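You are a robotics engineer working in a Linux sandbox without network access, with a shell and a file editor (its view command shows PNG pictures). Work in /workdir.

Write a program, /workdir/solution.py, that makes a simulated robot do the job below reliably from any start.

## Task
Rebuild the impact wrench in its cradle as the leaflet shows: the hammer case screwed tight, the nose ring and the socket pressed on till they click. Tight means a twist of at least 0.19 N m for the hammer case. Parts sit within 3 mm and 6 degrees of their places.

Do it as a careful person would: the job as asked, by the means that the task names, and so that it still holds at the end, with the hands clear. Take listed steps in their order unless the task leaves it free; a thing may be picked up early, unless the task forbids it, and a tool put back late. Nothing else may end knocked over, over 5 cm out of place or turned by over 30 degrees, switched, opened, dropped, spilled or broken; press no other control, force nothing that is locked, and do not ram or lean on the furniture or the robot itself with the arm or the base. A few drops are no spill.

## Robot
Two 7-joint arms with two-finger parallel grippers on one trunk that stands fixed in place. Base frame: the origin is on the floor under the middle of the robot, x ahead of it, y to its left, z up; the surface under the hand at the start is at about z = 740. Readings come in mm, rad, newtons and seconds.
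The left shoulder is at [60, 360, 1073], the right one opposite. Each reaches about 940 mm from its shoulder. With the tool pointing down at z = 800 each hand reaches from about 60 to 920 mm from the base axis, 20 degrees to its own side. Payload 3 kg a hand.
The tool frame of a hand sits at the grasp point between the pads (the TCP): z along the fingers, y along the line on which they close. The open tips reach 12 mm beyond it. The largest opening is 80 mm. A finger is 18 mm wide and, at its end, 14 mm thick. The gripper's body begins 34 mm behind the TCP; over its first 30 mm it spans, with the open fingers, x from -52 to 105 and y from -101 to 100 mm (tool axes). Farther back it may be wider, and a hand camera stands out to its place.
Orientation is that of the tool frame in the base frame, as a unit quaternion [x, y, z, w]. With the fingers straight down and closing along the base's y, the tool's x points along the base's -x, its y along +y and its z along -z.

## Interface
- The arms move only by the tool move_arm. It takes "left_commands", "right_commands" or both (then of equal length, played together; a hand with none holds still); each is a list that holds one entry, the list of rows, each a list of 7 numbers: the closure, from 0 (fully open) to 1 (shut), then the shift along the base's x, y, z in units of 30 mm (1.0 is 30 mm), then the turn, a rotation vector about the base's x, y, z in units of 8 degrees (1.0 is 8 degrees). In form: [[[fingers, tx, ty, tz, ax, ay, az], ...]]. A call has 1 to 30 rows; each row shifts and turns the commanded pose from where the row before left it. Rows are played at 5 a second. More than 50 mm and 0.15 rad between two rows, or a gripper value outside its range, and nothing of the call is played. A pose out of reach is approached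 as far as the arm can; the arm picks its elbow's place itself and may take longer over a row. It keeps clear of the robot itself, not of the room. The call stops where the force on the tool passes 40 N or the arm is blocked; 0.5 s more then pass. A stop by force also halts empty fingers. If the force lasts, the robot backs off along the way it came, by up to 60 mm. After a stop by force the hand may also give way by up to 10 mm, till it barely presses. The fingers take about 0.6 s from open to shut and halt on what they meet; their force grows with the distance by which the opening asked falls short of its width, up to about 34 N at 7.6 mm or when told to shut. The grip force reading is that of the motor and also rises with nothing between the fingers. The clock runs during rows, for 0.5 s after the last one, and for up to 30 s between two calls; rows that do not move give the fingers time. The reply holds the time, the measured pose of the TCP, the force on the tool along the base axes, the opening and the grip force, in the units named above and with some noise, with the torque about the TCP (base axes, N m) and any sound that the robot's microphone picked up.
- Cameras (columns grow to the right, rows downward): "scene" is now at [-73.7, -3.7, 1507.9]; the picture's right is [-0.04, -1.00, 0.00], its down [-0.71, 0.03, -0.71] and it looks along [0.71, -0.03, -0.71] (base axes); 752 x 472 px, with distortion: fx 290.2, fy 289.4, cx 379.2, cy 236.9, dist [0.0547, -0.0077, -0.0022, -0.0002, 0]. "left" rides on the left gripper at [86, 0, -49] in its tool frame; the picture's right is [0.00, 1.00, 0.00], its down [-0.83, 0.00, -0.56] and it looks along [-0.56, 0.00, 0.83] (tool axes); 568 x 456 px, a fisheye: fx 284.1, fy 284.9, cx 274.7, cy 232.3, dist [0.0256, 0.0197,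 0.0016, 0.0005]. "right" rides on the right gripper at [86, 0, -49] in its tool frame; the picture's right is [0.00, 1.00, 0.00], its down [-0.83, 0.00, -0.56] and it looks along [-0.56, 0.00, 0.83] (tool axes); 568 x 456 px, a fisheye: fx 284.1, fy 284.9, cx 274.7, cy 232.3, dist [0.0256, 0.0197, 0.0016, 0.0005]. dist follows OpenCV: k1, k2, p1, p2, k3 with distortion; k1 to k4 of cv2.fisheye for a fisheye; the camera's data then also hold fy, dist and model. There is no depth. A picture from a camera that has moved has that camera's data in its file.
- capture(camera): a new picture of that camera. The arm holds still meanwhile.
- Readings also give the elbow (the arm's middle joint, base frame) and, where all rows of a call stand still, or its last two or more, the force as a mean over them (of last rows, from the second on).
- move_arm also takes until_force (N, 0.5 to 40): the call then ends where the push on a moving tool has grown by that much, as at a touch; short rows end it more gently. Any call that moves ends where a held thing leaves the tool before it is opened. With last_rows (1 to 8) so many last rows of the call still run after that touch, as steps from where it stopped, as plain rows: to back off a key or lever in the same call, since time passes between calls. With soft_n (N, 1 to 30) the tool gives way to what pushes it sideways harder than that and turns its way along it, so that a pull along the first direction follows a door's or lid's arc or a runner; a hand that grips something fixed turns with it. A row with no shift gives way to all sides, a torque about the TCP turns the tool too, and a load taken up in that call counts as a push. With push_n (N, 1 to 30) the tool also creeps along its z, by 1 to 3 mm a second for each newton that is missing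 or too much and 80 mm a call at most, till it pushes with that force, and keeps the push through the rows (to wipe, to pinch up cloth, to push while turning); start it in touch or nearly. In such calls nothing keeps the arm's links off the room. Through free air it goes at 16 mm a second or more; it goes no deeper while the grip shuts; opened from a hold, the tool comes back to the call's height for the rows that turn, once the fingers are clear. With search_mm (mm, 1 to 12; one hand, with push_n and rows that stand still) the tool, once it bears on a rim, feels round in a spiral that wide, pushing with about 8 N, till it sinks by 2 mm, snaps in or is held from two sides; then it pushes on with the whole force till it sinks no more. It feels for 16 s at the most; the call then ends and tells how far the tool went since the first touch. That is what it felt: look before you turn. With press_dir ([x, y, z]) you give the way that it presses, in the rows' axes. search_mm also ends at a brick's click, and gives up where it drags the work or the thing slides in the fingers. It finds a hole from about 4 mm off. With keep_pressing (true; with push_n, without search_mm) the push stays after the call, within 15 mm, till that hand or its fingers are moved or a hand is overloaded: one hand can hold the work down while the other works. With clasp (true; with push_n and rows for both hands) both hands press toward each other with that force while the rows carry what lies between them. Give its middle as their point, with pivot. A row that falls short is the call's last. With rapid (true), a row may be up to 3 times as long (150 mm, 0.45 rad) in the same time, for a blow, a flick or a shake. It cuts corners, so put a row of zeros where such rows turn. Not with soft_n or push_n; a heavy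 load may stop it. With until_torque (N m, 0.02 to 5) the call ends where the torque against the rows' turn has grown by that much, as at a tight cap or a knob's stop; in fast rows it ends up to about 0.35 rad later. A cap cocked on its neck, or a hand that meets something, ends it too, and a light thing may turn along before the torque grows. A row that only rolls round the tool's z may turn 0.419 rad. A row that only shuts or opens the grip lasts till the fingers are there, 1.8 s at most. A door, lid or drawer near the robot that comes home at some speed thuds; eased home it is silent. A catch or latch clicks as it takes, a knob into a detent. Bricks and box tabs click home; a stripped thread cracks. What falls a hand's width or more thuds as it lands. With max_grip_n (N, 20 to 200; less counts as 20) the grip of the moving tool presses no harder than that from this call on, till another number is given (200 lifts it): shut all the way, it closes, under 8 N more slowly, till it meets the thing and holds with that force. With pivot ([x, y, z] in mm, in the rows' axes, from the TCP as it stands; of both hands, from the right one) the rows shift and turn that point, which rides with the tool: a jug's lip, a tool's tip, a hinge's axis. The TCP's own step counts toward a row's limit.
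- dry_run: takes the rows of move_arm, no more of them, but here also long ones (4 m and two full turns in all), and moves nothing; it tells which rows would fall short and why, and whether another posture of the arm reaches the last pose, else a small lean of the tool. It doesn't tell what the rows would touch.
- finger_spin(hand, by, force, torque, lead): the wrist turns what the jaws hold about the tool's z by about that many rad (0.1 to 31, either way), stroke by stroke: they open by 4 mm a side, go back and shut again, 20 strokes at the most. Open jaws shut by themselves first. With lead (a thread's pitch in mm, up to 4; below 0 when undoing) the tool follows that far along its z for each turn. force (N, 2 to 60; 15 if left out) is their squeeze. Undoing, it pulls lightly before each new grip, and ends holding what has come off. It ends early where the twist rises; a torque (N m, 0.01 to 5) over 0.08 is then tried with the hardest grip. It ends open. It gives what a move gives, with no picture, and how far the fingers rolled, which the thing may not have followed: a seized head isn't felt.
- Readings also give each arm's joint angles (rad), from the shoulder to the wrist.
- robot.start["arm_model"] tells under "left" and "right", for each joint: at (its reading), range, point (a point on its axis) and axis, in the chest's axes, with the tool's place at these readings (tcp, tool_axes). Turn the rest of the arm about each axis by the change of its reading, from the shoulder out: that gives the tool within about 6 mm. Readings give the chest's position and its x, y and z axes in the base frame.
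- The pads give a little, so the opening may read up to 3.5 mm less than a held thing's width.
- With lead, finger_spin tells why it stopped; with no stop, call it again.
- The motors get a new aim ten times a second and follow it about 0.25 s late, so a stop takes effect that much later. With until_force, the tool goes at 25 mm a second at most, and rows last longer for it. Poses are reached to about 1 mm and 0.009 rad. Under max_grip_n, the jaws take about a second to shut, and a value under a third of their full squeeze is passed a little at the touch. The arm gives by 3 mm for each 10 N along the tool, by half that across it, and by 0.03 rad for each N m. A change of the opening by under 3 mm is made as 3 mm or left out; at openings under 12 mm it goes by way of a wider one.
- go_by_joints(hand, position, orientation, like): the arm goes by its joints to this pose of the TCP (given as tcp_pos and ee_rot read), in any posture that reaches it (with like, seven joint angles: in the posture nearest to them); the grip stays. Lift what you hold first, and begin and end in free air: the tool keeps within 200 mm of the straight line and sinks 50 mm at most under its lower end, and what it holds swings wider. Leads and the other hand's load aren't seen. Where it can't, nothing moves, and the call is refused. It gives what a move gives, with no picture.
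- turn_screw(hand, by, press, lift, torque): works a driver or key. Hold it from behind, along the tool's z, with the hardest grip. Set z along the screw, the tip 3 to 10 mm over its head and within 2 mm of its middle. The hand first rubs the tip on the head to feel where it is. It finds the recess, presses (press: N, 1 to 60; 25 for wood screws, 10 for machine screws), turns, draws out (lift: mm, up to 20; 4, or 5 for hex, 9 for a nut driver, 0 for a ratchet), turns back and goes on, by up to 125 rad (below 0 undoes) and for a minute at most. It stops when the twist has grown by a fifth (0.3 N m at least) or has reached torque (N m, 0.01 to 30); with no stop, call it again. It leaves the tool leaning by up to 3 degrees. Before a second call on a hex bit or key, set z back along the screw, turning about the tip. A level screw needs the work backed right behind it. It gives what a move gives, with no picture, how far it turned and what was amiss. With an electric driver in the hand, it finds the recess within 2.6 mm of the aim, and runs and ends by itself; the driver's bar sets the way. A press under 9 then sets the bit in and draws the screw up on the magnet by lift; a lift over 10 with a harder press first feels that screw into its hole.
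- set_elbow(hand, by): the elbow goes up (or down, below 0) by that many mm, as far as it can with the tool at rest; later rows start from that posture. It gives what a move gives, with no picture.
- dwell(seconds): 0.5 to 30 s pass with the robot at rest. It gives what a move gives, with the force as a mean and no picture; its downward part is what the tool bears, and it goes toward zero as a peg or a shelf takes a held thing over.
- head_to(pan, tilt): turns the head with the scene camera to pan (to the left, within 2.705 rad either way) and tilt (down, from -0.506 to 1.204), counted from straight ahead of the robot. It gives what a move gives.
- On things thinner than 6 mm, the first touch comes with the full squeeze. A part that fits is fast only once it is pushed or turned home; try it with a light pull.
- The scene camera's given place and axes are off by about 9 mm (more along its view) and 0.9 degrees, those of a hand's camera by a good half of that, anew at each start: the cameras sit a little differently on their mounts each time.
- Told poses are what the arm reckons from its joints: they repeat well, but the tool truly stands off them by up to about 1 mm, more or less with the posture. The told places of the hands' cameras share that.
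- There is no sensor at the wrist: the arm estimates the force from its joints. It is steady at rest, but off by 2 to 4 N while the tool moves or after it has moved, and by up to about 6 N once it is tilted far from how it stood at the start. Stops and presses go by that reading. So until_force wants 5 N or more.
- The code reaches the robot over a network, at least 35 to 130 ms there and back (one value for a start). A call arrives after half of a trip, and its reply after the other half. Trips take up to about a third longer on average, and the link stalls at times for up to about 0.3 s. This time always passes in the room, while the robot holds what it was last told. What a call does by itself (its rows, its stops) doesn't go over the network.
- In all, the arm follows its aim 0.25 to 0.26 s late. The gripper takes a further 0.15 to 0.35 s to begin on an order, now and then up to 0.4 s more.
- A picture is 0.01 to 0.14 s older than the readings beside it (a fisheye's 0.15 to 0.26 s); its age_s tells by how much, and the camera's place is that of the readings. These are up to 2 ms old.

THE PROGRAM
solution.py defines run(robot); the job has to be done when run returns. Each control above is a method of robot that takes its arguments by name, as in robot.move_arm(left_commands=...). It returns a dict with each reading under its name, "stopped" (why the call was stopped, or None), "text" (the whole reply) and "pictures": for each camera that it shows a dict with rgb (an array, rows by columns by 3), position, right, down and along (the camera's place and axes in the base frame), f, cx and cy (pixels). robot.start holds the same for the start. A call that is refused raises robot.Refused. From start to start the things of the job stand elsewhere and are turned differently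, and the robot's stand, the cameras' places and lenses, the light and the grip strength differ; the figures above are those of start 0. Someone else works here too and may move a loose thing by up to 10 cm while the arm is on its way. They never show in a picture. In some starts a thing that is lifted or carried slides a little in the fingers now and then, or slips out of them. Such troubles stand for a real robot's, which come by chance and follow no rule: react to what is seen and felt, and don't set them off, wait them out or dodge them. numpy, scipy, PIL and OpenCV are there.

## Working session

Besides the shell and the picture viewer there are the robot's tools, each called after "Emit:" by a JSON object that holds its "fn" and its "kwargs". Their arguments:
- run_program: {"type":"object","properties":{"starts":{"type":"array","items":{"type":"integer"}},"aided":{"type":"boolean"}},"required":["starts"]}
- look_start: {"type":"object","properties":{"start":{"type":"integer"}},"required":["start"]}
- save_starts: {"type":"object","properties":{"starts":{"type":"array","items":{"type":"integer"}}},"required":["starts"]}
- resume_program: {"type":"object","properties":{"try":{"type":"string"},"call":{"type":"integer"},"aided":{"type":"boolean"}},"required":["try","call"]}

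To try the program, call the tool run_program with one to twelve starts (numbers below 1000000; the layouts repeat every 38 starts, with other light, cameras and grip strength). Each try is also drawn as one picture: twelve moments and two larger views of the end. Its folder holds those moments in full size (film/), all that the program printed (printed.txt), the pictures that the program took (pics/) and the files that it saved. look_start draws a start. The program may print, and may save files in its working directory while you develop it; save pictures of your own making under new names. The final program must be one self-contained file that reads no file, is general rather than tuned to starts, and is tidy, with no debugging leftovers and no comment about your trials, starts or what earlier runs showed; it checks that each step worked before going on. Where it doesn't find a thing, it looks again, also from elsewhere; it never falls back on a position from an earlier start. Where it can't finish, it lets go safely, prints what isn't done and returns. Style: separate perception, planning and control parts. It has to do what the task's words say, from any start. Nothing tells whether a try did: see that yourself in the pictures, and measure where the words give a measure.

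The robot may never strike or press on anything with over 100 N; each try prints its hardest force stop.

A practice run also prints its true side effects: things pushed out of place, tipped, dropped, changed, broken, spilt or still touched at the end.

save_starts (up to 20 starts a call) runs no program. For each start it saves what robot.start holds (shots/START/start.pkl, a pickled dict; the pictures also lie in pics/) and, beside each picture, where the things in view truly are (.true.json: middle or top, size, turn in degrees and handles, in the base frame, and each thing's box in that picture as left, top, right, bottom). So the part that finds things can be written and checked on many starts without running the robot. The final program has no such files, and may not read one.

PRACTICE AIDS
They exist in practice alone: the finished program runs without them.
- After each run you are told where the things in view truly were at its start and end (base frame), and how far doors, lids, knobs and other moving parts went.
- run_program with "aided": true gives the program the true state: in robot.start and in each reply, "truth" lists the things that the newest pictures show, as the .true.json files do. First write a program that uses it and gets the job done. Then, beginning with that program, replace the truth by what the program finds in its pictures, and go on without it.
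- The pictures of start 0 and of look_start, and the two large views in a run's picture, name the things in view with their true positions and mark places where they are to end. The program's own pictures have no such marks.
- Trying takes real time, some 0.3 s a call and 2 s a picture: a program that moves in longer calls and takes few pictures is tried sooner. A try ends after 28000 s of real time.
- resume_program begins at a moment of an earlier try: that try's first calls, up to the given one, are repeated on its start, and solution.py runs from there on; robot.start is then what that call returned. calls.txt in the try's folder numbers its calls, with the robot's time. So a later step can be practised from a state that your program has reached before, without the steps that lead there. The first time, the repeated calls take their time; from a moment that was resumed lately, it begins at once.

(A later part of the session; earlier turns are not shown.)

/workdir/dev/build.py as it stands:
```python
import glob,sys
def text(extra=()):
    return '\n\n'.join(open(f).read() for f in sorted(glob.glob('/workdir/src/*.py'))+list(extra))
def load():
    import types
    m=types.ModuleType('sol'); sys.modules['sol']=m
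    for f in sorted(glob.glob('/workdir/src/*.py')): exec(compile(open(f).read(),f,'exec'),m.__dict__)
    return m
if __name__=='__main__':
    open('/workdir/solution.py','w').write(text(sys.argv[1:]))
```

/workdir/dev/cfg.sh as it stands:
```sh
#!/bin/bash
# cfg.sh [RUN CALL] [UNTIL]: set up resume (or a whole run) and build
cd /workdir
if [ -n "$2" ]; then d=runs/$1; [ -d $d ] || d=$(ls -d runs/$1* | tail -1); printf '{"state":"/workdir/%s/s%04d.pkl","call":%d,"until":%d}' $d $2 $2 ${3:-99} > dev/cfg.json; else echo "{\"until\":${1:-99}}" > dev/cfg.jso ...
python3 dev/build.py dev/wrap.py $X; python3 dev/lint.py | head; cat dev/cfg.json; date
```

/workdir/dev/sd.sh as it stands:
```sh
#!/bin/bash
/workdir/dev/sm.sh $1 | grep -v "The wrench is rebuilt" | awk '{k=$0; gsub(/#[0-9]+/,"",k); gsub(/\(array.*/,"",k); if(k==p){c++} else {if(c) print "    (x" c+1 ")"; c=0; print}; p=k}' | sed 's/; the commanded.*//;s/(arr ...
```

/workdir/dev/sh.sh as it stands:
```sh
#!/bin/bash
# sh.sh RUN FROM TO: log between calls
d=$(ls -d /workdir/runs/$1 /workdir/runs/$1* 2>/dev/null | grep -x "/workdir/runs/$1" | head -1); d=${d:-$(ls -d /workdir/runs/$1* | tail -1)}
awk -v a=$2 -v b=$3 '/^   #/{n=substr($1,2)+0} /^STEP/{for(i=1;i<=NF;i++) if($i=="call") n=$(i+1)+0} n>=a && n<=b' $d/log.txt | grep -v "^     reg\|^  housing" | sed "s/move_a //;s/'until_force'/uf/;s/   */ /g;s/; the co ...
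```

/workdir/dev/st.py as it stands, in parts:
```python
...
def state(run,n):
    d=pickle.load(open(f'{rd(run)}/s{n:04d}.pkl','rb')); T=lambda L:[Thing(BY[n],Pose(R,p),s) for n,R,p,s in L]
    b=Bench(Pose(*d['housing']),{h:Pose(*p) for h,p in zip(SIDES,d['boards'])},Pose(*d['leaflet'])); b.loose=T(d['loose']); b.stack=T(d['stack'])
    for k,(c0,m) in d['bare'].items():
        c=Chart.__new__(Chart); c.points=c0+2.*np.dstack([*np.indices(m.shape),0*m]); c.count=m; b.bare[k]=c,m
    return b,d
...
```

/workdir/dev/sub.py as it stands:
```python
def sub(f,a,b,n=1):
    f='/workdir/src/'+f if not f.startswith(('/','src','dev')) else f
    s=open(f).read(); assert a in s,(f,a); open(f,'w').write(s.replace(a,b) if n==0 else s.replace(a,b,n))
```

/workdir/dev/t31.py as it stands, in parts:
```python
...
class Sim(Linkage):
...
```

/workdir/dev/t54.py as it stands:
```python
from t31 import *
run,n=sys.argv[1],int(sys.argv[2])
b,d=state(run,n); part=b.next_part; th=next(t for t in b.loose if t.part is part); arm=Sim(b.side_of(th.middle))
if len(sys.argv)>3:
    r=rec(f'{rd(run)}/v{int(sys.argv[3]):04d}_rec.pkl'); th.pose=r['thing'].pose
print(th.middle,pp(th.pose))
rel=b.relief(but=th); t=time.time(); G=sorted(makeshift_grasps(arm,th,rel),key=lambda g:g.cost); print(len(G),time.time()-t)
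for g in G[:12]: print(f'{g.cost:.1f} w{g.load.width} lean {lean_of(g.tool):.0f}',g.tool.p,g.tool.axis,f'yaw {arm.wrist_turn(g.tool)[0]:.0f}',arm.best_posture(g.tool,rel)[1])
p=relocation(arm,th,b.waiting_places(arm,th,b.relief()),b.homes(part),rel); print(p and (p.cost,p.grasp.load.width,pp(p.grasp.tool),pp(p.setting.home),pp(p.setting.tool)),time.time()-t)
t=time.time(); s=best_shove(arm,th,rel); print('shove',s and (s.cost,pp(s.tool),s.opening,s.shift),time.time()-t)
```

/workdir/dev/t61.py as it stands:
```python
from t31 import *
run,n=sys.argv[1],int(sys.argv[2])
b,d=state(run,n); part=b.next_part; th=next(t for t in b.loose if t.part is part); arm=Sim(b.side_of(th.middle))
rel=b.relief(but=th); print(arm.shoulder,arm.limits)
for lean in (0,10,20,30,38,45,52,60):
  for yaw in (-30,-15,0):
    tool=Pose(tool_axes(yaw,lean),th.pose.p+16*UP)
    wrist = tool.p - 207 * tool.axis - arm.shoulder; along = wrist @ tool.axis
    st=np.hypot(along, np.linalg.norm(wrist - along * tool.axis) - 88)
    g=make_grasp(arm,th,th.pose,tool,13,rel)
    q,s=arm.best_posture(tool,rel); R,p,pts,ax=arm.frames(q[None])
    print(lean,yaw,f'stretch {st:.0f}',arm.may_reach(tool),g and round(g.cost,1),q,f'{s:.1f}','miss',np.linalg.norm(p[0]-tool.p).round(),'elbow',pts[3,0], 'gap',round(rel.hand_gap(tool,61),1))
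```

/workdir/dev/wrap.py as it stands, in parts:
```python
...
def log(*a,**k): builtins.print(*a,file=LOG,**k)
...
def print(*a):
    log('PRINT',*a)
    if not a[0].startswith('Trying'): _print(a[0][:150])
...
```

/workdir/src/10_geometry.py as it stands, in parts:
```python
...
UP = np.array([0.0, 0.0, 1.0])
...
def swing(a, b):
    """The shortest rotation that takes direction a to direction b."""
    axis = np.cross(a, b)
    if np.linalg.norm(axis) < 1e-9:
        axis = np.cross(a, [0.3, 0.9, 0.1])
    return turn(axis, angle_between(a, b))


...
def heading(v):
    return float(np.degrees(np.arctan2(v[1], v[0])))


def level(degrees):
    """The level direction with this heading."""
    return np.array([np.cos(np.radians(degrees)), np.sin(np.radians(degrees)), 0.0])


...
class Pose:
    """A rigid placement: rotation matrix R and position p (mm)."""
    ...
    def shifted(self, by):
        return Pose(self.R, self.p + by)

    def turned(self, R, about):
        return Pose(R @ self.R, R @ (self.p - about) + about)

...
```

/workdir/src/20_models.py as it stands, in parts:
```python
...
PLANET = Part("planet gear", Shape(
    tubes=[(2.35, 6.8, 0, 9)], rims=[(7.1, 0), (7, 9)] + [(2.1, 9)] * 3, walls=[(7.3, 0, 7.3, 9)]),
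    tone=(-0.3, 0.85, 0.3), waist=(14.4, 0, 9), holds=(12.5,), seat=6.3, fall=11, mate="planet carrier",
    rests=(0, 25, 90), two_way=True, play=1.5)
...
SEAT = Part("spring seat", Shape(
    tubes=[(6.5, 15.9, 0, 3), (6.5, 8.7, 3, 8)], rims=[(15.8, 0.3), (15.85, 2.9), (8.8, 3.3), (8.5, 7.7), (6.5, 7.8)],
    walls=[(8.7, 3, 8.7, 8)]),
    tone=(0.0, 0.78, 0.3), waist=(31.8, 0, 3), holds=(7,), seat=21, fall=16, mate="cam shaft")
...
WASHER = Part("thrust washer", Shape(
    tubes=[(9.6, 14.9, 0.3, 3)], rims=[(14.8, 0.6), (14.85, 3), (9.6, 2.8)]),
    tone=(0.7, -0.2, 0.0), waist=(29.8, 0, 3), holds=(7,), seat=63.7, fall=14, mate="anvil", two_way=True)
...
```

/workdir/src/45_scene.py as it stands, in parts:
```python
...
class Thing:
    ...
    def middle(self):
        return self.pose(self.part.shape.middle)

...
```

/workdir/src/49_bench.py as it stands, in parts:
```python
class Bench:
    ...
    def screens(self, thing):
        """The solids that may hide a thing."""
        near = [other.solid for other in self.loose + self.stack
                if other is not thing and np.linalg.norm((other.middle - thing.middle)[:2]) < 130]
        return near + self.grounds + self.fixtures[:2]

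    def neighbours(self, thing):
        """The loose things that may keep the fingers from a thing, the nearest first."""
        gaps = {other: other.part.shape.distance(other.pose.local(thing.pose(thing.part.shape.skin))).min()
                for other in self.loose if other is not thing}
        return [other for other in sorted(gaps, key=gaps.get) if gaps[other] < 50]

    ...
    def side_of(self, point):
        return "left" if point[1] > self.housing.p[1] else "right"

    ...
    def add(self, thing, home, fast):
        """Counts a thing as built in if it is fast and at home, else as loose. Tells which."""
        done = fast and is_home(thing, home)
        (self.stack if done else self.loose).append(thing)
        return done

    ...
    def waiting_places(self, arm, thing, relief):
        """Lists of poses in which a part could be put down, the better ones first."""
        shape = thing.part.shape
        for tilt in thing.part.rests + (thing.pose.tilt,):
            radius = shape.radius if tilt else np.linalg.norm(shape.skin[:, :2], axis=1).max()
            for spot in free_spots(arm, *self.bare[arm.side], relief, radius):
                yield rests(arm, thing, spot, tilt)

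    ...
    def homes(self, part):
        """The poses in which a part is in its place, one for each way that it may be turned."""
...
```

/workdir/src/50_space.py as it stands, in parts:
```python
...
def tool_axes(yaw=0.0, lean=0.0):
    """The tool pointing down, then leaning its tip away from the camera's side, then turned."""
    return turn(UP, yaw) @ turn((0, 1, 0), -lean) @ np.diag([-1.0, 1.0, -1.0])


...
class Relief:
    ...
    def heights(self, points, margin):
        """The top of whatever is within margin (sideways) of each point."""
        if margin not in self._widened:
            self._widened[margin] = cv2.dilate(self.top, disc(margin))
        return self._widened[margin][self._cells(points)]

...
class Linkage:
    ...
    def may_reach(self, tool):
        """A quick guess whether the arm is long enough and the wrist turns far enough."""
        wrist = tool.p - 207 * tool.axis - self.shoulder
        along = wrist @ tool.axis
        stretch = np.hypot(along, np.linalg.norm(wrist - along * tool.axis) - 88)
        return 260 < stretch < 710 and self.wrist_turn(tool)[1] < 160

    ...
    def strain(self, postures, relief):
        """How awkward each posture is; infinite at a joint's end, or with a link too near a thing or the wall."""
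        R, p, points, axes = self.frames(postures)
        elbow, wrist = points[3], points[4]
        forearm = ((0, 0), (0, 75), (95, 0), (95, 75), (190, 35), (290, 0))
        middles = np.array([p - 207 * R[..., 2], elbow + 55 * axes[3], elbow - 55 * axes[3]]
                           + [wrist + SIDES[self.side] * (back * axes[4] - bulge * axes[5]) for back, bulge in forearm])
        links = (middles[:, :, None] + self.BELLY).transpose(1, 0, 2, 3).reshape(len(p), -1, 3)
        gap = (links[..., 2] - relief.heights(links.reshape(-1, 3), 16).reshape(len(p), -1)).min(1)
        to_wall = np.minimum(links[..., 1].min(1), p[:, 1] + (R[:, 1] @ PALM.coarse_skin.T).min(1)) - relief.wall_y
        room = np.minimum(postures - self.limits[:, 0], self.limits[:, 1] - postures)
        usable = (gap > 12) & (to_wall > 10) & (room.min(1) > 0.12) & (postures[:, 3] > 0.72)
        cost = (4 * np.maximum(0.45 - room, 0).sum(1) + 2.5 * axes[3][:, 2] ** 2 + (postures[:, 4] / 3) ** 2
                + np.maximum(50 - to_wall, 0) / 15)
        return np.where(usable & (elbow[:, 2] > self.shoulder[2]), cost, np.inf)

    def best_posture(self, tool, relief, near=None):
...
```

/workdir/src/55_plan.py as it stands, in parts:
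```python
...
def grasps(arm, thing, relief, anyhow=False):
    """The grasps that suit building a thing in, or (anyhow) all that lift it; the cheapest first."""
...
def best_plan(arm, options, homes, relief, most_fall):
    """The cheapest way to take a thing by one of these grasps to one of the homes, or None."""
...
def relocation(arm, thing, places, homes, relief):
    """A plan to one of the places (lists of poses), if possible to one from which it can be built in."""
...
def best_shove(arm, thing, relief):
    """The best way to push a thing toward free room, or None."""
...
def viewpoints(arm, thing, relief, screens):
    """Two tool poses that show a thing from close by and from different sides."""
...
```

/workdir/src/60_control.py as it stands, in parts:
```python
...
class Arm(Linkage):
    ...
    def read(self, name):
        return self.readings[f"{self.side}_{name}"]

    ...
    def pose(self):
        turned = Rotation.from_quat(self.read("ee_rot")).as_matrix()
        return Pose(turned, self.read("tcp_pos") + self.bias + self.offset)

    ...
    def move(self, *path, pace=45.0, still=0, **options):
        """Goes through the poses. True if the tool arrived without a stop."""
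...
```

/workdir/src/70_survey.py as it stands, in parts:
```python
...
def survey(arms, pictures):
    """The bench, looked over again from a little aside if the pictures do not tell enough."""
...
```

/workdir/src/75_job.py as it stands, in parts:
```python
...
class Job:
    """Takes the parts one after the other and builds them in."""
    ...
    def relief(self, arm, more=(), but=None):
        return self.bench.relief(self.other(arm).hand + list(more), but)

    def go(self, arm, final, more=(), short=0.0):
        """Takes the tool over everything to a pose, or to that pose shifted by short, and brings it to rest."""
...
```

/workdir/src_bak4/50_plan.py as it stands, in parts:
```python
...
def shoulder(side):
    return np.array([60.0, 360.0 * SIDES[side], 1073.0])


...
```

```bash
cd /workdir && cat > dev/x1.py <<'E'

def finish(job):
    job.bench=survey(); arm=job.worker; rel=job.bench.relief()
    for lean in (45,):
      t=Pose(tool_axes(163,-lean),(860,110,800)); job.go(arm,t); log('at',arm.pose.p,arm.posture)
      for x in range(880,935,5):
        t=Pose(tool_axes(163,-lean),(x,360-(x-60)*.313,790))
        wrist = t.p - 207 * t.axis - arm.shoulder; along = wrist @ t.axis
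        st=np.hypot(along, np.linalg.norm(wrist - along * t.axis) - 88)
        ok=arm.move(t,pace=5,still=3); log(x,f'stretch {st:.0f}',ok,t.p-arm.pose.p,np.degrees(Rotation.from_matrix(t.R@arm.pose.R.T).as_rotvec()),arm.posture,arm.read('elbow'))
    raise Halt
Job.finish=finish
E
X=dev/x1.py dev/cfg.sh 039_start50 196 | grep -v attr
```

```text
{"state":"/workdir/runs/039_start50/s0196.pkl","call":196,"until":99}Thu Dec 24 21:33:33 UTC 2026
```

Emit:
{"fn": "resume_program", "kwargs": {"try": "039_start50", "call": 196}}

```text
start 50: the program ran to its end; ended at 466 s after 12 calls; force stops 0; side effects: none; picture: runs/040_start50/film.png
truly, at the start (base frame, mm): copper wound stator middle [797.0, 327.0, 756.0], turned 111.0 degrees; magnet rotor middle [590.0, 224.0, 781.0], turned -112.0 degrees; bearing plate middle [701.0, 60.0, 755.0], turned -137.0 degrees; planet carrier middle [598.0, 60.0, 758.0], turned 133.0 degrees; brass planet gear middle [788.0, 223.0, 758.0], turned -92.0 degrees; brass planet gear middle [796.0, 183.0, 758.0], turned -92.0 degrees; brass planet gear middle [785.0, 145.0, 758.0], turned -92.0 degrees; ring gear middle [841.0, 74.0, 753.0], turned -117.0 degrees; cam shaft middle [676.0, 113.0, 774.0], turned 16.0 degrees; brass spring seat middle [630.0, -300.0, 761.0], turned -90.0 degrees; blue spring middle [729.0, -314.0, 760.0], turned -84.0 degrees; impact hammer middle [525.0, -435.0, 755.0], turned -172.0 degrees; winged anvil middle [556.0, -243.0, 761.0], turned 83.0 degrees; white thrust washer middle [697.0, -362.0, 758.0], turned -90.0 degrees; hammer case middle [893.0, -232.0, 769.0], turned 57.0 degrees; rubber nose ring middle [775.0, -410.0, 754.0], turned -90.0 degrees
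truly, at the end (base frame, mm): bearing plate middle [665.0, -99.0, 811.0], turned -106.0 degrees; planet carrier middle [665.0, -99.0, 826.0], turned -90.0 degrees; brass planet gear middle [659.0, -109.0, 826.0], turned -142.0 degrees; brass planet gear middle [659.0, -89.0, 826.0], turned -87.0 degrees; brass planet gear middle [677.0, -98.0, 826.0], turned -32.0 degrees; ring gear middle [899.0, 98.0, 747.0], turned -124.0 degrees; cam shaft middle [676.0, 113.0, 774.0], turned 17.0 degrees; brass spring seat middle [630.0, -300.0, 761.0], turned -90.0 degrees; blue spring middle [729.0, -314.0, 760.0], turned -84.0 degrees; impact hammer middle [525.0, -435.0, 755.0], turned -172.0 degrees; winged anvil middle [556.0, -243.0, 761.0], turned 83.0 degrees; white thrust washer middle [697.0, -362.0, 758.0], turned -90.0 degrees; hammer case middle [893.0, -232.0, 769.0], turned 57.0 degrees; rubber nose ring middle [775.0, -410.0, 754.0], turned -90.0 degrees; black nut socket middle [675.0, -456.0, 763.0], turned 43.0 degrees; hammer parts board middle [700.0, -365.0, 751.0], turned -90.0 degrees
```

```bash
cd /workdir && cut -c1-260 runs/040_start50/log.txt | head -40
```

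```text
   #197 move_a l21  [861.5 108.7 799.5] F[-1.  -0.3 -0.8] w80.0 E305,1118 q-0.9,-0.0  
at [861.63 108.57 800.13] [ 0.14  1.18  0.11  1.19 -0.9  -0.   -2.4 ]
   #198 move_a l8  [880.  103.8 788.9] F[-0.5 -2.   1.2] w80.0 E307,1084 q-0.9,0.1  
880 stretch 681 True [-0.13 -0.33  0.47] [-0.19 -0.29 -0.13] [ 0.11  1.29  0.21  1.04 -0.87  0.07 -2.51] [382.0, 306.9, 1084.2]
   #199 move_a l5  [885.5 101.7 789.2] F[-1.1 -1.6 -0.3] w80.0 E307,1075 q-0.9,0.1  
885 stretch 686 True [-0.63  0.21  0.17] [-0.19 -0.29 -0.13] [ 0.1   1.32  0.24  0.99 -0.85  0.1  -2.55] [381.8, 307.0, 1075.2]
   #200 move_a l5  [889.7  99.9 789.3] F[-1.9 -0.8 -2.6] w80.0 E306,1067 q-0.8,0.1  
890 stretch 691 True [0.17 0.44 0.07] [-0.19 -0.29 -0.13] [ 0.1   1.34  0.26  0.95 -0.84  0.12 -2.58] [382.1, 305.9, 1066.9]
   #201 move_a l5  [895.   98.  789.5] F[-1.5 -0.1 -1.5] w80.0 E304,1058 q-0.8,0.1  
895 stretch 696 True [-0.13  0.78 -0.13] [-0.19 -0.29 -0.13] [ 0.1   1.37  0.29  0.9  -0.83  0.15 -2.62] [381.0, 304.0, 1057.9]
   #202 move_a l5  [899.8  97.2 788.7] F[-0.7 -0.6 -1.1] w80.0 E302,1048 q-0.8,0.2  
900 stretch 701 True [0.07 0.01 0.67] [-0.19 -0.29 -0.13] [ 0.1   1.4   0.32  0.85 -0.81  0.17 -2.66] [380.1, 302.1, 1048.1]
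   #203 move_a l5  [905.   95.5 789.4] F[-0.3 -2.  -1.4] w80.0 E299,1037 q-0.8,0.2  
905 stretch 706 True [-0.13  0.15 -0.03] [-0.19 -0.29 -0.13] [ 0.1   1.44  0.35  0.79 -0.79  0.2  -2.71] [378.9, 299.0, 1036.9]
   #204 move_a l5  [910.6  94.1 788.9] F[-1.4 -1.9  0. ] w80.0 E293,1021 q-0.8,0.2  
910 stretch 711 True [-0.73 -0.02  0.47] [-0.19 -0.29 -0.13] [ 0.12  1.49  0.38  0.7  -0.76  0.24 -2.77] [374.9, 292.9, 1020.9]
   #205 move_a l5  [915.3  91.8 789.3] F[-2.2 -2.9 -1. ] w80.0 E283,1001 q-0.7,0.3  
915 stretch 716 True [-0.43  0.72  0.07] [-0.19 -0.29 -0.13] [ 0.14  1.56  0.42  0.57 -0.72  0.29 -2.84] [369.1, 283.1, 1001.0]
   #206 move_a l5  [918.3  91.6 789.9] F[-0.3 -1.3 -1.7] w80.0 E270,979 q-0.4,0.3  
920 stretch 721 True [ 1.57 -0.65 -0.53] [ 0.02 -0.33 -0.04] [ 0.22  1.62  0.26  0.44 -0.4   0.32 -3.  ] [360.2, 270.2, 979.0]
   #207 move_a l5  [918.8  91.4 790.8] F[-0.6 -1.5 -0.7] w80.0 E270,989 q-0.2,0.3  
925 stretch 726 False [ 6.07 -2.01 -1.43] [ 0.08 -0.33  0.1 ] [ 0.26  1.58  0.13  0.5  -0.23  0.29 -3.05] [362.0, 270.0, 989.0]
   #208 move_a l6  [919.1  91.4 791.2] F[-0.6 -0.8 -1.8] w80.0 E269,987 q-0.2,0.3  
930 stretch 731 False [10.77 -3.58 -1.83] [ 0.02 -0.33 -0.04] [ 0.26  1.58  0.13  0.48 -0.23  0.3  -3.05] [362.0, 268.9, 986.9]
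END call 208 t=170s cpu=1
stack 
 stator [ 664.69 -100.39  787.63] t0.1 
 rotor [665.09 -99.69 798.66] t0.2 
 bearing plate [665.06 -99.91 810.67] t0.2 
 planet carrier [665.18 -99.63 826.55] t0.1 
 planet gear [677.7  -99.06 825.7 ] t0.0 
 planet gear [659.16 -89.88 825.81] t0.0 
 planet gear [ 658.83 -109.86  825.84] t0.0
```

```bash
cd /workdir && python3 - <<'E'
import sys; sys.path.insert(0,'/workdir/dev')
from sub import sub
sub('50_space.py','''260 < stretch < 710''','''260 < stretch < 717''')
sub('50_space.py','''        usable = (gap > 12) & (to_wall > 10) & (room.min(1) > 0.12) & (postures[:, 3] > 0.72)
        cost = (4 * np.maximum(0.45 - room, 0).sum(1) + 2.5 * axes[3][:, 2] ** 2 + (postures[:, 4] / 3) ** 2
                + np.maximum(50 - to_wall, 0) / 15)
        return np.where(usable & (elbow[:, 2] > self.shoulder[2]), cost, np.inf)
''','''        straightness = np.maximum(1.15 - postures[:, 3], 0)
        elbow_up = elbow[:, 2] > self.shoulder[2] - 220 * straightness
        usable = (gap > 12) & (to_wall > 10) & (room.min(1) > 0.12) & (straightness < 0.63) & elbow_up
        cost = (4 * np.maximum(0.45 - room, 0).sum(1) + 2.5 * axes[3][:, 2] ** 2 + (postures[:, 4] / 3) ** 2
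                + np.maximum(50 - to_wall, 0) / 15 + 10 * np.maximum(straightness - 0.3, 0))
        return np.where(usable, cost, np.inf)
''')
E
cd dev; python3 t54.py 039_start50 196; python3 t61.py 039_start50 196 | grep "^45"; cd ..; dev/cfg.sh 039_start50 196 9 | grep -v attr
```

```text
[899.36  97.14 747.21] [899.36  97.14 740.21] t0.0@72 y-0.0
7 0.499347448348999
9.7 w49 lean 35 [897.18  97.85 756.48] [ 0.55 -0.17 -0.82] yaw -198 2.253204060583025
9.8 w49 lean 40 [896.91  97.92 756.27] [ 0.61 -0.19 -0.77] yaw -198 inf
10.2 w48 lean 40 [894.33  96.04 759.33] [ 0.63  0.14 -0.77] yaw -168 2.9659221660992774
10.3 w49 lean 35 [894.99  98.53 759.76] [ 0.55 -0.17 -0.82] yaw -198 1.4397991956712695
10.3 w48 lean 45 [893.83  95.93 758.86] [ 0.69  0.15 -0.71] yaw -168 inf
10.4 w49 lean 40 [894.46  98.7  759.33] [ 0.61 -0.19 -0.77] yaw -198 3.4385275461597438
10.6 w49 lean 45 [893.96  98.83 758.86] [ 0.67 -0.21 -0.71] yaw -198 inf
(np.float64(13.62427920358497), 49, '[894.99  98.53 759.76] t145.0@-18 y162.4', '[658.84 391.66 740.  ] t0.0@-157 y-49.4', '[657.05 395.89 759.55] t145.0@-67 y113.0') 2.5670077800750732
shove None 0.7457959651947021
45 -30 stretch 711 True None [ 0.2   1.48  0.25  0.77  0.19  0.15 -0.57] 1.8 miss 0.0 elbow [ 371.11  275.74 1021.34] gap -50.5
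45 -15 stretch 710 True None [ 0.48  1.53 -0.33  0.72  0.65  0.16 -0.26] 2.6 miss 0.0 elbow [ 354.9   235.45 1009.2 ] gap -50.5
45 0 stretch 712 True None [ 0.49  1.51 -0.41  0.76 -0.04  0.2   0.64] inf miss 0.0 elbow [ 358.45  239.76 1018.04] gap -39.5
{"state":"/workdir/runs/039_start50/s0196.pkl","call":196,"until":9}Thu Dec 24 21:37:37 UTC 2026
```

Emit:
{"fn": "resume_program", "kwargs": {"try": "039_start50", "call": 196}}

```text
start 50: the program ran to its end; ended at 527 s after 38 calls; force stops 0; side effects: none; picture: runs/041_start50/film.png
truly, at the start (base frame, mm): copper wound stator middle [797.0, 327.0, 756.0], turned 111.0 degrees; magnet rotor middle [590.0, 224.0, 781.0], turned -112.0 degrees; bearing plate middle [701.0, 60.0, 755.0], turned -137.0 degrees; planet carrier middle [598.0, 60.0, 758.0], turned 133.0 degrees; brass planet gear middle [788.0, 223.0, 758.0], turned -92.0 degrees; brass planet gear middle [796.0, 183.0, 758.0], turned -92.0 degrees; brass planet gear middle [785.0, 145.0, 758.0], turned -92.0 degrees; ring gear middle [841.0, 74.0, 753.0], turned -117.0 degrees; cam shaft middle [676.0, 113.0, 774.0], turned 16.0 degrees; brass spring seat middle [630.0, -300.0, 761.0], turned -90.0 degrees; blue spring middle [729.0, -314.0, 760.0], turned -84.0 degrees; impact hammer middle [525.0, -435.0, 755.0], turned -172.0 degrees; winged anvil middle [556.0, -243.0, 761.0], turned 83.0 degrees; white thrust washer middle [697.0, -362.0, 758.0], turned -90.0 degrees; hammer case middle [893.0, -232.0, 769.0], turned 57.0 degrees; rubber nose ring middle [775.0, -410.0, 754.0], turned -90.0 degrees
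truly, at the end (base frame, mm): bearing plate middle [665.0, -99.0, 811.0], turned -106.0 degrees; planet carrier middle [666.0, -99.0, 826.0], turned -90.0 degrees; brass planet gear middle [660.0, -89.0, 826.0], turned -87.0 degrees; ring gear middle [666.0, -100.0, 823.0], turned -142.0 degrees; cam shaft middle [666.0, -100.0, 856.0], turned 29.0 degrees; brass spring seat middle [630.0, -300.0, 761.0], turned -90.0 degrees; blue spring middle [729.0, -314.0, 760.0], turned -84.0 degrees; impact hammer middle [525.0, -435.0, 755.0], turned -172.0 degrees; winged anvil middle [556.0, -243.0, 761.0], turned 83.0 degrees; white thrust washer middle [697.0, -362.0, 758.0], turned -90.0 degrees; hammer case middle [893.0, -232.0, 769.0], turned 57.0 degrees; rubber nose ring middle [775.0, -410.0, 754.0], turned -90.0 degrees; black nut socket middle [675.0, -456.0, 763.0], turned 43.0 degrees; stripped wrench body middle [733.0, -100.0, 805.0], turned -90.0 degrees; service cradle middle [740.0, -100.0, 767.0], turned -90.0 degrees; hammer parts board middle [700.0, -365.0, 751.0], turned -90.0 degrees
```

```bash
cd /workdir && dev/sh.sh 041_start50 196 240 170 | head -60
```

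```text
STEP 7 ring gear call 196 t=0s cpu=0
 #197 l23 [862.8 109.2 813.8] F[-1.1 -0.5 0.2] w80.0 E226,1136 q0.5,0.3 
 #199 l22 [862.8 109.4 814.3] F[-1.2 -1. -1.3] w80.0 E276,1142 q-0.1,0.3 
 rec ring ge [899.22 97.27 740.34] t0.0@78 y-72.0 s0.71
 plan cost 9.5 grasp [897.65 97.61 756.4 ] lean 38 yaw -192 home [665.18 -99.61 816.58] t0.0@0 y-89.8 fall 0.0
 swing [0.25 1.1 0.07 1.19 -0.15 0.33 -1.18] > [0.36 1.11 -0.08 1.24 -0.08 0.14 -2.94]
 #201 l2 [862.7 109.4 814.2] F[-1.3 -1.1 -1.4] w62.0 E276,1142 q-0.1,0.3 
 #202 go_by_ l0 [864.2 106.2 815.4] F[-0.9 -1.6 -1.6] w62.0 E269,1142 q-0.2,0.2 
 #203 go_by_ l0 [867.8 104.4 820.2] F[-0.2 -1.7 -1. ] w62.0 E254,1141 q-0.1,0.1 
 #204 l5 [867.8 104.1 795.2] F[-1.3 -0.6 -1.4] w62.0 E254,1121 q-0.1,0.1 
 reach_f ring ge [899.21 97.72 740.34] t0.0@143 y-72.0 s0.71
 #206 l15 {uf: 8} [898.1 97.8 755.6] F[-0.9 -1.8 -1.1] w62.0 E261,1025 q-0.1,0.3 
 #207 l4 [898. 97.8 755.6] F[-1.3 -1.6 -1.5] w47.6 E261,1025 q-0.1,0.3 
 #208 l20 [665. -99.5 861.1] F[-0.6 -0.8 -1.4] w47.6 E175,1242 q-0.2,-0.0 
 held ring ge [666.12 -100.38 845.89] t0.3@91 y-89.6 s0.56
 slid [0. 0.01 0. ] [-0.02 0.01 -0.38]
 #211 l5 [664.6 -99. 849.3] F[0.1 0.6 -1.4] w47.6 E172,1235 q-0.2,-0.1 
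 #212 l17 {uf: 6} [665. -99.6 832. ] F[-1.4 0.3 1.6] w47.6 E167,1223 q-0.2,-0.1 
 #213 l4 [664.9 -99.5 832. ] F[-0.7 -0.4 -1.9] w54.6 E167,1223 q-0.2,-0.1 
 #214 l9 [638.3 -83.7 869.3] F[-1. 0. -2.4] w54.6 E179,1264 q-0.2,-0.1 
 seated ring ge [665.68 -100.28 816.83] t0.2@60 y-89.8 s0.62
 off [0.5 -0.67 0.25]
STEP 8 cam shaft call 216 t=27s cpu=5
 #217 l30 [675.2 110.5 857.5] F[-1. -1.3 -0.7] w79.6 E162,1254 q0.7,0.9 
 #218 l5 [675.3 110.6 857.6] F[-1. -2.3 -0.7] w79.6 E162,1254 q0.7,0.9 
 #220 l23 [675.9 110.3 858. ] F[-0.6 -0.8 -1.7] w79.6 E215,1277 q0.3,0.8 
 rec cam sha [675.67 111.69 749.98] t0.0@179 y107.0 s0.68
 plan cost 0.9 grasp [675.67 111.69 780.98] lean 0 yaw -61 home [665.18 -99.61 830.98] t0.0@0 y119.7 fall 0.0
 #222 l14 [675.6 111.1 829.7] F[-0.5 -1.8 -0.9] w25.0 E185,1254 q0.5,0.8 
 reach_f cam sha [675.64 111.88 749.98] t0.0@-21 y107.0 s0.72
 #224 l15 {uf: 8} [676. 111.1 779.9] F[-0.5 -1.4 -1.6] w25.0 E179,1227 q0.5,0.7 
 #225 l4 [676. 111.1 779.9] F[-0.1 -1. -1.7] w11.3 E179,1227 q0.5,0.7 
 #226 l15 [665.8 -100.1 881.3] F[-0.8 -0.8 -0.6] w11.3 E134,1192 q0.5,1.1 
 held cam sha [665.04 -99.39 851.29] t0.5@-38 y119.7 s0.54
 slid [-0.12 -0.09 0.16] [0.11 0.45 0.18]
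 #229 l5 [665.7 -100.2 869.2] F[-0.3 -1.8 -1.4] w11.3 E132,1189 q0.5,1.1 
 #230 l10 {uf: 6} [666. -100.9 861.2] F[-2.5 0.6 1.7] w11.3 E129,1183 q0.5,1.1 
 #231 l4 [666. -100.7 859.2] F[-1.8 -0.5 0.5] w18.3 E128,1182 q0.5,1.1 
 #232 l9 [665.6 -100.3 909.2] F[-0.8 -1.1 -1.4] w18.3 E136,1204 q0.5,1.1 
 seated cam sha [665.74 -100.18 831.2 ] t0.3@163 y119.4 s0.53
 off [0.56 -0.56 0.22]
STEP 9 spring seat call 234 t=54s cpu=9
END call 234 t=54s cpu=9
stack 
 stator [664.69 -100.39 787.63] t0.1 
 rotor [665.09 -99.69 798.66] t0.2 
 bearing plate [665.06 -99.91 810.67] t0.2 
 planet carrier [665.18 -99.63 826.55] t0.1 
 planet gear [677.7 -99.06 825.7 ] t0.0 
 planet gear [659.16 -89.88 825.81] t0.0 
 planet gear [658.83 -109.86 825.84] t0.0 
 ring gear [665.7 -100.26 823.83] t0.2 
 cam shaft [665.64 -100.14 856.2 ] t0.3
```

```bash
cd /workdir/dev && cat > t62.py <<'E'
from t31 import *
rng=np.random.default_rng(int(sys.argv[1])); T=float(sys.argv[2]); t0=time.time()
F=[f for p in ('036','037','039') for f in sorted(glob.glob(f'/workdir/runs/{p}_*/s0*.pkl'))]
C=Counter()
while time.time()-t0<T:
    f=F[rng.integers(len(F))]; run,n=f.split('/')[-2],int(f[-8:-4]); b,d=state(run,n)
    if len(b.stack)>16: continue
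    part=b.next_part; th=next((t for t in b.loose if t.part is part),None)
    if th is None or part in (PLANET,SEAT,WASHER): continue
    rel=b.relief(but=th); P=th.pose
    if P.tilt<45: P=P.turned(swing(P.axis,UP),th.middle)
    P=P.shifted(rng.uniform(50,100)*level(rng.uniform(0,360))); pts=P(part.shape.skin); h=rel.heights(pts,5)
    if np.ptp(h)>0.5 or h.max()>751: continue
    P=P.shifted((h.max()-pts[:,2].min())*UP); th.pose=P; arm=Sim(b.side_of(th.middle))
    vp=viewpoints(arm,th,b.relief(),b.screens(th))
    r='direct' if best_plan(arm,grasps(arm,th,rel),b.homes(part),rel,part.fall) else 'reloc' if relocation(arm,th,b.waiting_places(arm,th,b.relief()),b.homes(part),rel) else 'shove' if best_shove(arm,th,rel) else 'NONE'
    C[r]+=1
    if r in('NONE','shove') or not vp: print(r,'' if vp else 'NOVIEW',run,n,part.name,th.middle.round(),f't{P.tilt:.0f}@{heading(P.axis):.0f} r{np.hypot(*th.middle[:2]):.0f} d{np.linalg.norm((th.middle-arm.shoulder)[:2]):.0f} bore {b.housing.p[1]:.0f}',len(b.neighbours(th)),flush=True)
print(C)
E
(python3 t62.py 1 500 > /tmp/a1.txt & python3 t62.py 2 500 > /tmp/a2.txt; wait); cat /tmp/a1.txt /tmp/a2.txt
```

```text
shove  036_start37 155 ring gear [843.  12. 747.] t0@-180 r843 d857 bore -100 0
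NONE  036_start34 323 hammer case [ 967. -350.  770.] t90@-135 r1028 d907 bore -50 0
NONE  039_start50 278 ring gear [863.   8. 747.] t0@-118 r863 d877 bore -100 0
NONE NOVIEW 039_start50 362 ring gear [965. 162. 747.] t0@-139 r978 d926 bore -100 0
NONE NOVIEW 036_start33 110 rotor [1028. -487.  753.] t89@-87 r1137 d976 bore 1 0
NONE NOVIEW 037_start46 262 hammer [ 689. -587.  755.] t0@162 r905 d669 bore 0 0
NONE  039_start50 232 ring gear [914.  42. 747.] t0@-156 r915 d911 bore -100 0
NONE  039_start50 286 ring gear [918.  21. 747.] t0@-165 r918 d923 bore -100 0
NONE  037_start33 215 ring gear [902. 135. 747.] t0@171 r912 d871 bore 1 0
NONE NOVIEW 039_start50 236 ring gear [960. 141. 747.] t0@-127 r970 d927 bore -100 0
NONE  039_start50 362 ring gear [899.  40. 747.] t0@-139 r900 d898 bore -100 0
NONE  036_start32 459 socket [760. -62. 769.] t0@155 r763 d761 bore 0 0
NONE  039_start50 240 ring gear [903.   3. 747.] t0@-103 r903 d915 bore -100 0
NONE NOVIEW 039_start50 358 ring gear [970. 125. 747.] t0@-138 r978 d940 bore -100 0
NONE  039_start50 362 ring gear [861.  11. 747.] t0@-139 r861 d873 bore -100 0
Counter({'direct': 204, 'reloc': 16, 'NONE': 14, 'shove': 1})
NONE  039_start50 282 ring gear [950. 137. 747.] t0@-139 r960 d918 bore -100 0
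NONE  039_start50 330 ring gear [930. 150. 747.] t0@-104 r943 d895 bore -100 0
NONE  039_start50 362 ring gear [912.  28. 747.] t0@-139 r913 d915 bore -100 0
shove  039_start53 240 anvil [773. -60. 759.] t92@88 r776 d774 bore -1 0
NONE  039_start51 219 spring [ 854. -244.  750.] t0@30 r888 d802 bore -99 1
NONE  037_start29 240 spring [ 885. -131.  750.] t0@-87 r894 d856 bore 0 0
NONE  039_start50 370 ring gear [909.  12. 747.] t0@-134 r909 d917 bore -100 0
NONE  036_start33 110 rotor [ 970. -417.  753.] t89@-87 r1056 d912 bore 1 0
NONE NOVIEW 036_start33 181 rotor [ 961. -550.  755.] t84@-89 r1107 d921 bore 1 0
NONE  039_start52 161 ring gear [882. 133. 747.] t0@180 r892 d853 bore -0 0
NONE  039_start50 244 ring gear [943. 168. 747.] t0@-147 r958 d904 bore -100 0
NONE  039_start50 236 ring gear [908.  27. 747.] t0@-127 r908 d911 bore -100 0
NONE  039_start50 240 ring gear [920.  34. 747.] t0@-103 r921 d920 bore -100 0
NONE  039_start50 200 ring gear [943. 145. 747.] t0@-158 r954 d909 bore -100 0
NONE  039_start50 370 ring gear [932. 162. 747.] t0@-134 r946 d894 bore -100 0
shove  036_start33 246 rotor [ 937. -401.  760.] t67@87 r1020 d878 bore 1 0
NONE  036_start36 66 rotor [961. 132. 752.] t90@-4 r970 d930 bore -98 0
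NONE  039_start50 326 ring gear [912.  18. 747.] t0@-134 r913 d919 bore -100 0
NONE  037_start29 240 spring [ 860. -109.  750.] t0@-87 r867 d839 bore 0 0
NONE  039_start50 196 ring gear [934. 134. 747.] t0@-108 r943 d903 bore -100 0
Counter({'direct': 232, 'reloc': 24, 'NONE': 18, 'shove': 2})
```

```bash
cd /workdir/dev && cat > t63.py <<'E'
import glob,re,numpy as np
for d in sorted(glob.glob('/workdir/runs/0[2-9][0-9]_*')):
    try: L=open(d+'/log.txt',errors='ignore').read().split('\n')
    except: continue
    first={}; drop=set(); bore=None; search=False; done=set(); step=None
    for l in L:
        m=re.match(r'  housing \[ *([-\d.]+) +([-\d.]+)',l)
        if m: bore=float(m[2])
        m=re.match(r'STEP (\d+) (.*?) call',l)
        if m: step=m[2]; search=False
        if 'left the tool' in l or 'do not hold' in l or "until_force': 8" in l and 0: drop.add(step)
        if "until_force': 8" in l: drop.add(step) if step not in ('planet gear',) else 0
        if 'SEARCH' in l: search=True
        m=re.match(r'  found (.*?) \[ *([-\d.]+) +([-\d.]+) +([-\d.]+) *\] t(\d+) s(.*)',l)
        if m:
            p=np.array(m.groups()[1:4],float)
            if not search and step is None: first[m[1]]=p
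            elif m[1] in first and m[1] not in drop and m[1] not in done and m[1]!='planet gear' and bore is not None:
                done.add(m[1]); q=first[m[1]]; s=1 if p[1]>bore else -1
                print(d[-11:],m[1],q,p,'by %.0f'%np.linalg.norm((p-q)[:2]),'@%.0f'%np.degrees(np.arctan2(*(p-q)[1::-1])),'r%.0f'%np.hypot(*p[:2]),'d%.0f'%np.hypot(p[0]-60,p[1]-360*s),'side %.0f'%abs(p[1]-bore),'t'+m[5])
E
python3 t63.py
```

```text
/023_start8 anvil [ 581. -240.  763.] [ 845. -350.  761.] by 286 @-23 r915 d785 side 351 t0
027_start18 cam shaft [664. 290. 769.] [702. 371. 765.] by 89 @65 r794 d642 side 471 t1
/027_start2 rotor [874. 234. 752.] [875. 234. 752.] by 1 @0 r906 d825 side 233 t92
/029_start2 stator [573. 326. 762.] [525. 366. 757.] by 62 @140 r640 d465 side 366 t0
/029_start7 nose ring [ 775. -310.  755.] [ 708. -349.  751.] by 78 @-150 r789 d648 side 349 t2
/030_start1 socket [ 720. -411.  754.] [ 760. -482.  754.] by 81 @-61 r900 d711 side 481 t90
030_start10 ring gear [831. 361. 752.] [888. 376. 747.] by 59 @15 r964 d828 side 376 t0
030_start27 cam shaft [830. 381. 769.] [886. 303. 765.] by 96 @-54 r936 d828 side 252 t0
/030_start9 anvil [ 575. -389.  763.] [ 693. -261.  770.] by 174 @47 r741 d641 side 161 t1
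/030_start9 hammer case [ 748. -236.  774.] [ 721. -223.  772.] by 30 @154 r755 d675 side 123 t102
032_start14 anvil [ 577. -254.  762.] [ 842. -174.  761.] by 277 @17 r860 d804 side 174 t1
032_start16 bearing plate [626.  91. 750.] [546.  62. 747.] by 85 @-160 r550 d570 side 112 t1
032_start17 hammer [ 553. -348.  759.] [ 543. -414.  755.] by 67 @-99 r683 d486 side 415 t0
032_start19 cam shaft [695. 279. 778.] [626. 296. 775.] by 71 @166 r692 d570 side 296 t0
033_start20 planet carrier [619. 194. 759.] [705. 197. 758.] by 86 @2 r732 d665 side 197 t1
033_start20 hammer case [ 837. -221.  773.] [ 878. -113.  769.] by 116 @69 r885 d854 side 113 t92
033_start29 hammer case [745. -63. 777.] [664.  57. 773.] by 145 @124 r666 d676 side 57 t98
033_start30 hammer [ 661. -495.  755.] [ 747. -509.  755.] by 87 @-9 r904 d703 side 460 t1
033_start31 stator [676. 149. 762.] [716. 110. 756.] by 56 @-44 r724 d702 side 109 t1
036_start32 hammer case [ 838. -205.  776.] [ 847. -277.  774.] by 73 @-83 r891 d791 side 277 t84
036_start33 rotor [870. 264. 752.] [870. 264. 752.] by 0 @0 r909 d816 side 264 t90
037_start45 cam shaft [785. 165. 774.] [707. 216. 775.] by 93 @147 r739 d663 side 216 t0
037_start46 hammer [ 617. -429.  754.] [ 654. -502.  754.] by 82 @-63 r824 d611 side 503 t1
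039_start49 cam shaft [709. 390. 769.] [767. 452. 765.] by 85 @47 r890 d713 side 453 t0
039_start50 ring gear [840.  73. 754.] [899.  97. 747.] by 64 @22 r904 d879 side 197 t0
039_start54 spring [ 565. -241.  756.] [ 518. -194.  751.] by 66 @135 r553 d487 side 144 t1
039_start54 hammer case [ 785. -221.  778.] [ 791. -229.  775.] by 10 @-53 r823 d743 side 179 t96
039_start57 ring gear [779. 186. 756.] [752. 201. 756.] by 31 @151 r778 d710 side 201 t0
039_start58 hammer case [ 838. -220.  775.] [ 850. -188.  774.] by 34 @69 r871 d809 side 188 t85
```

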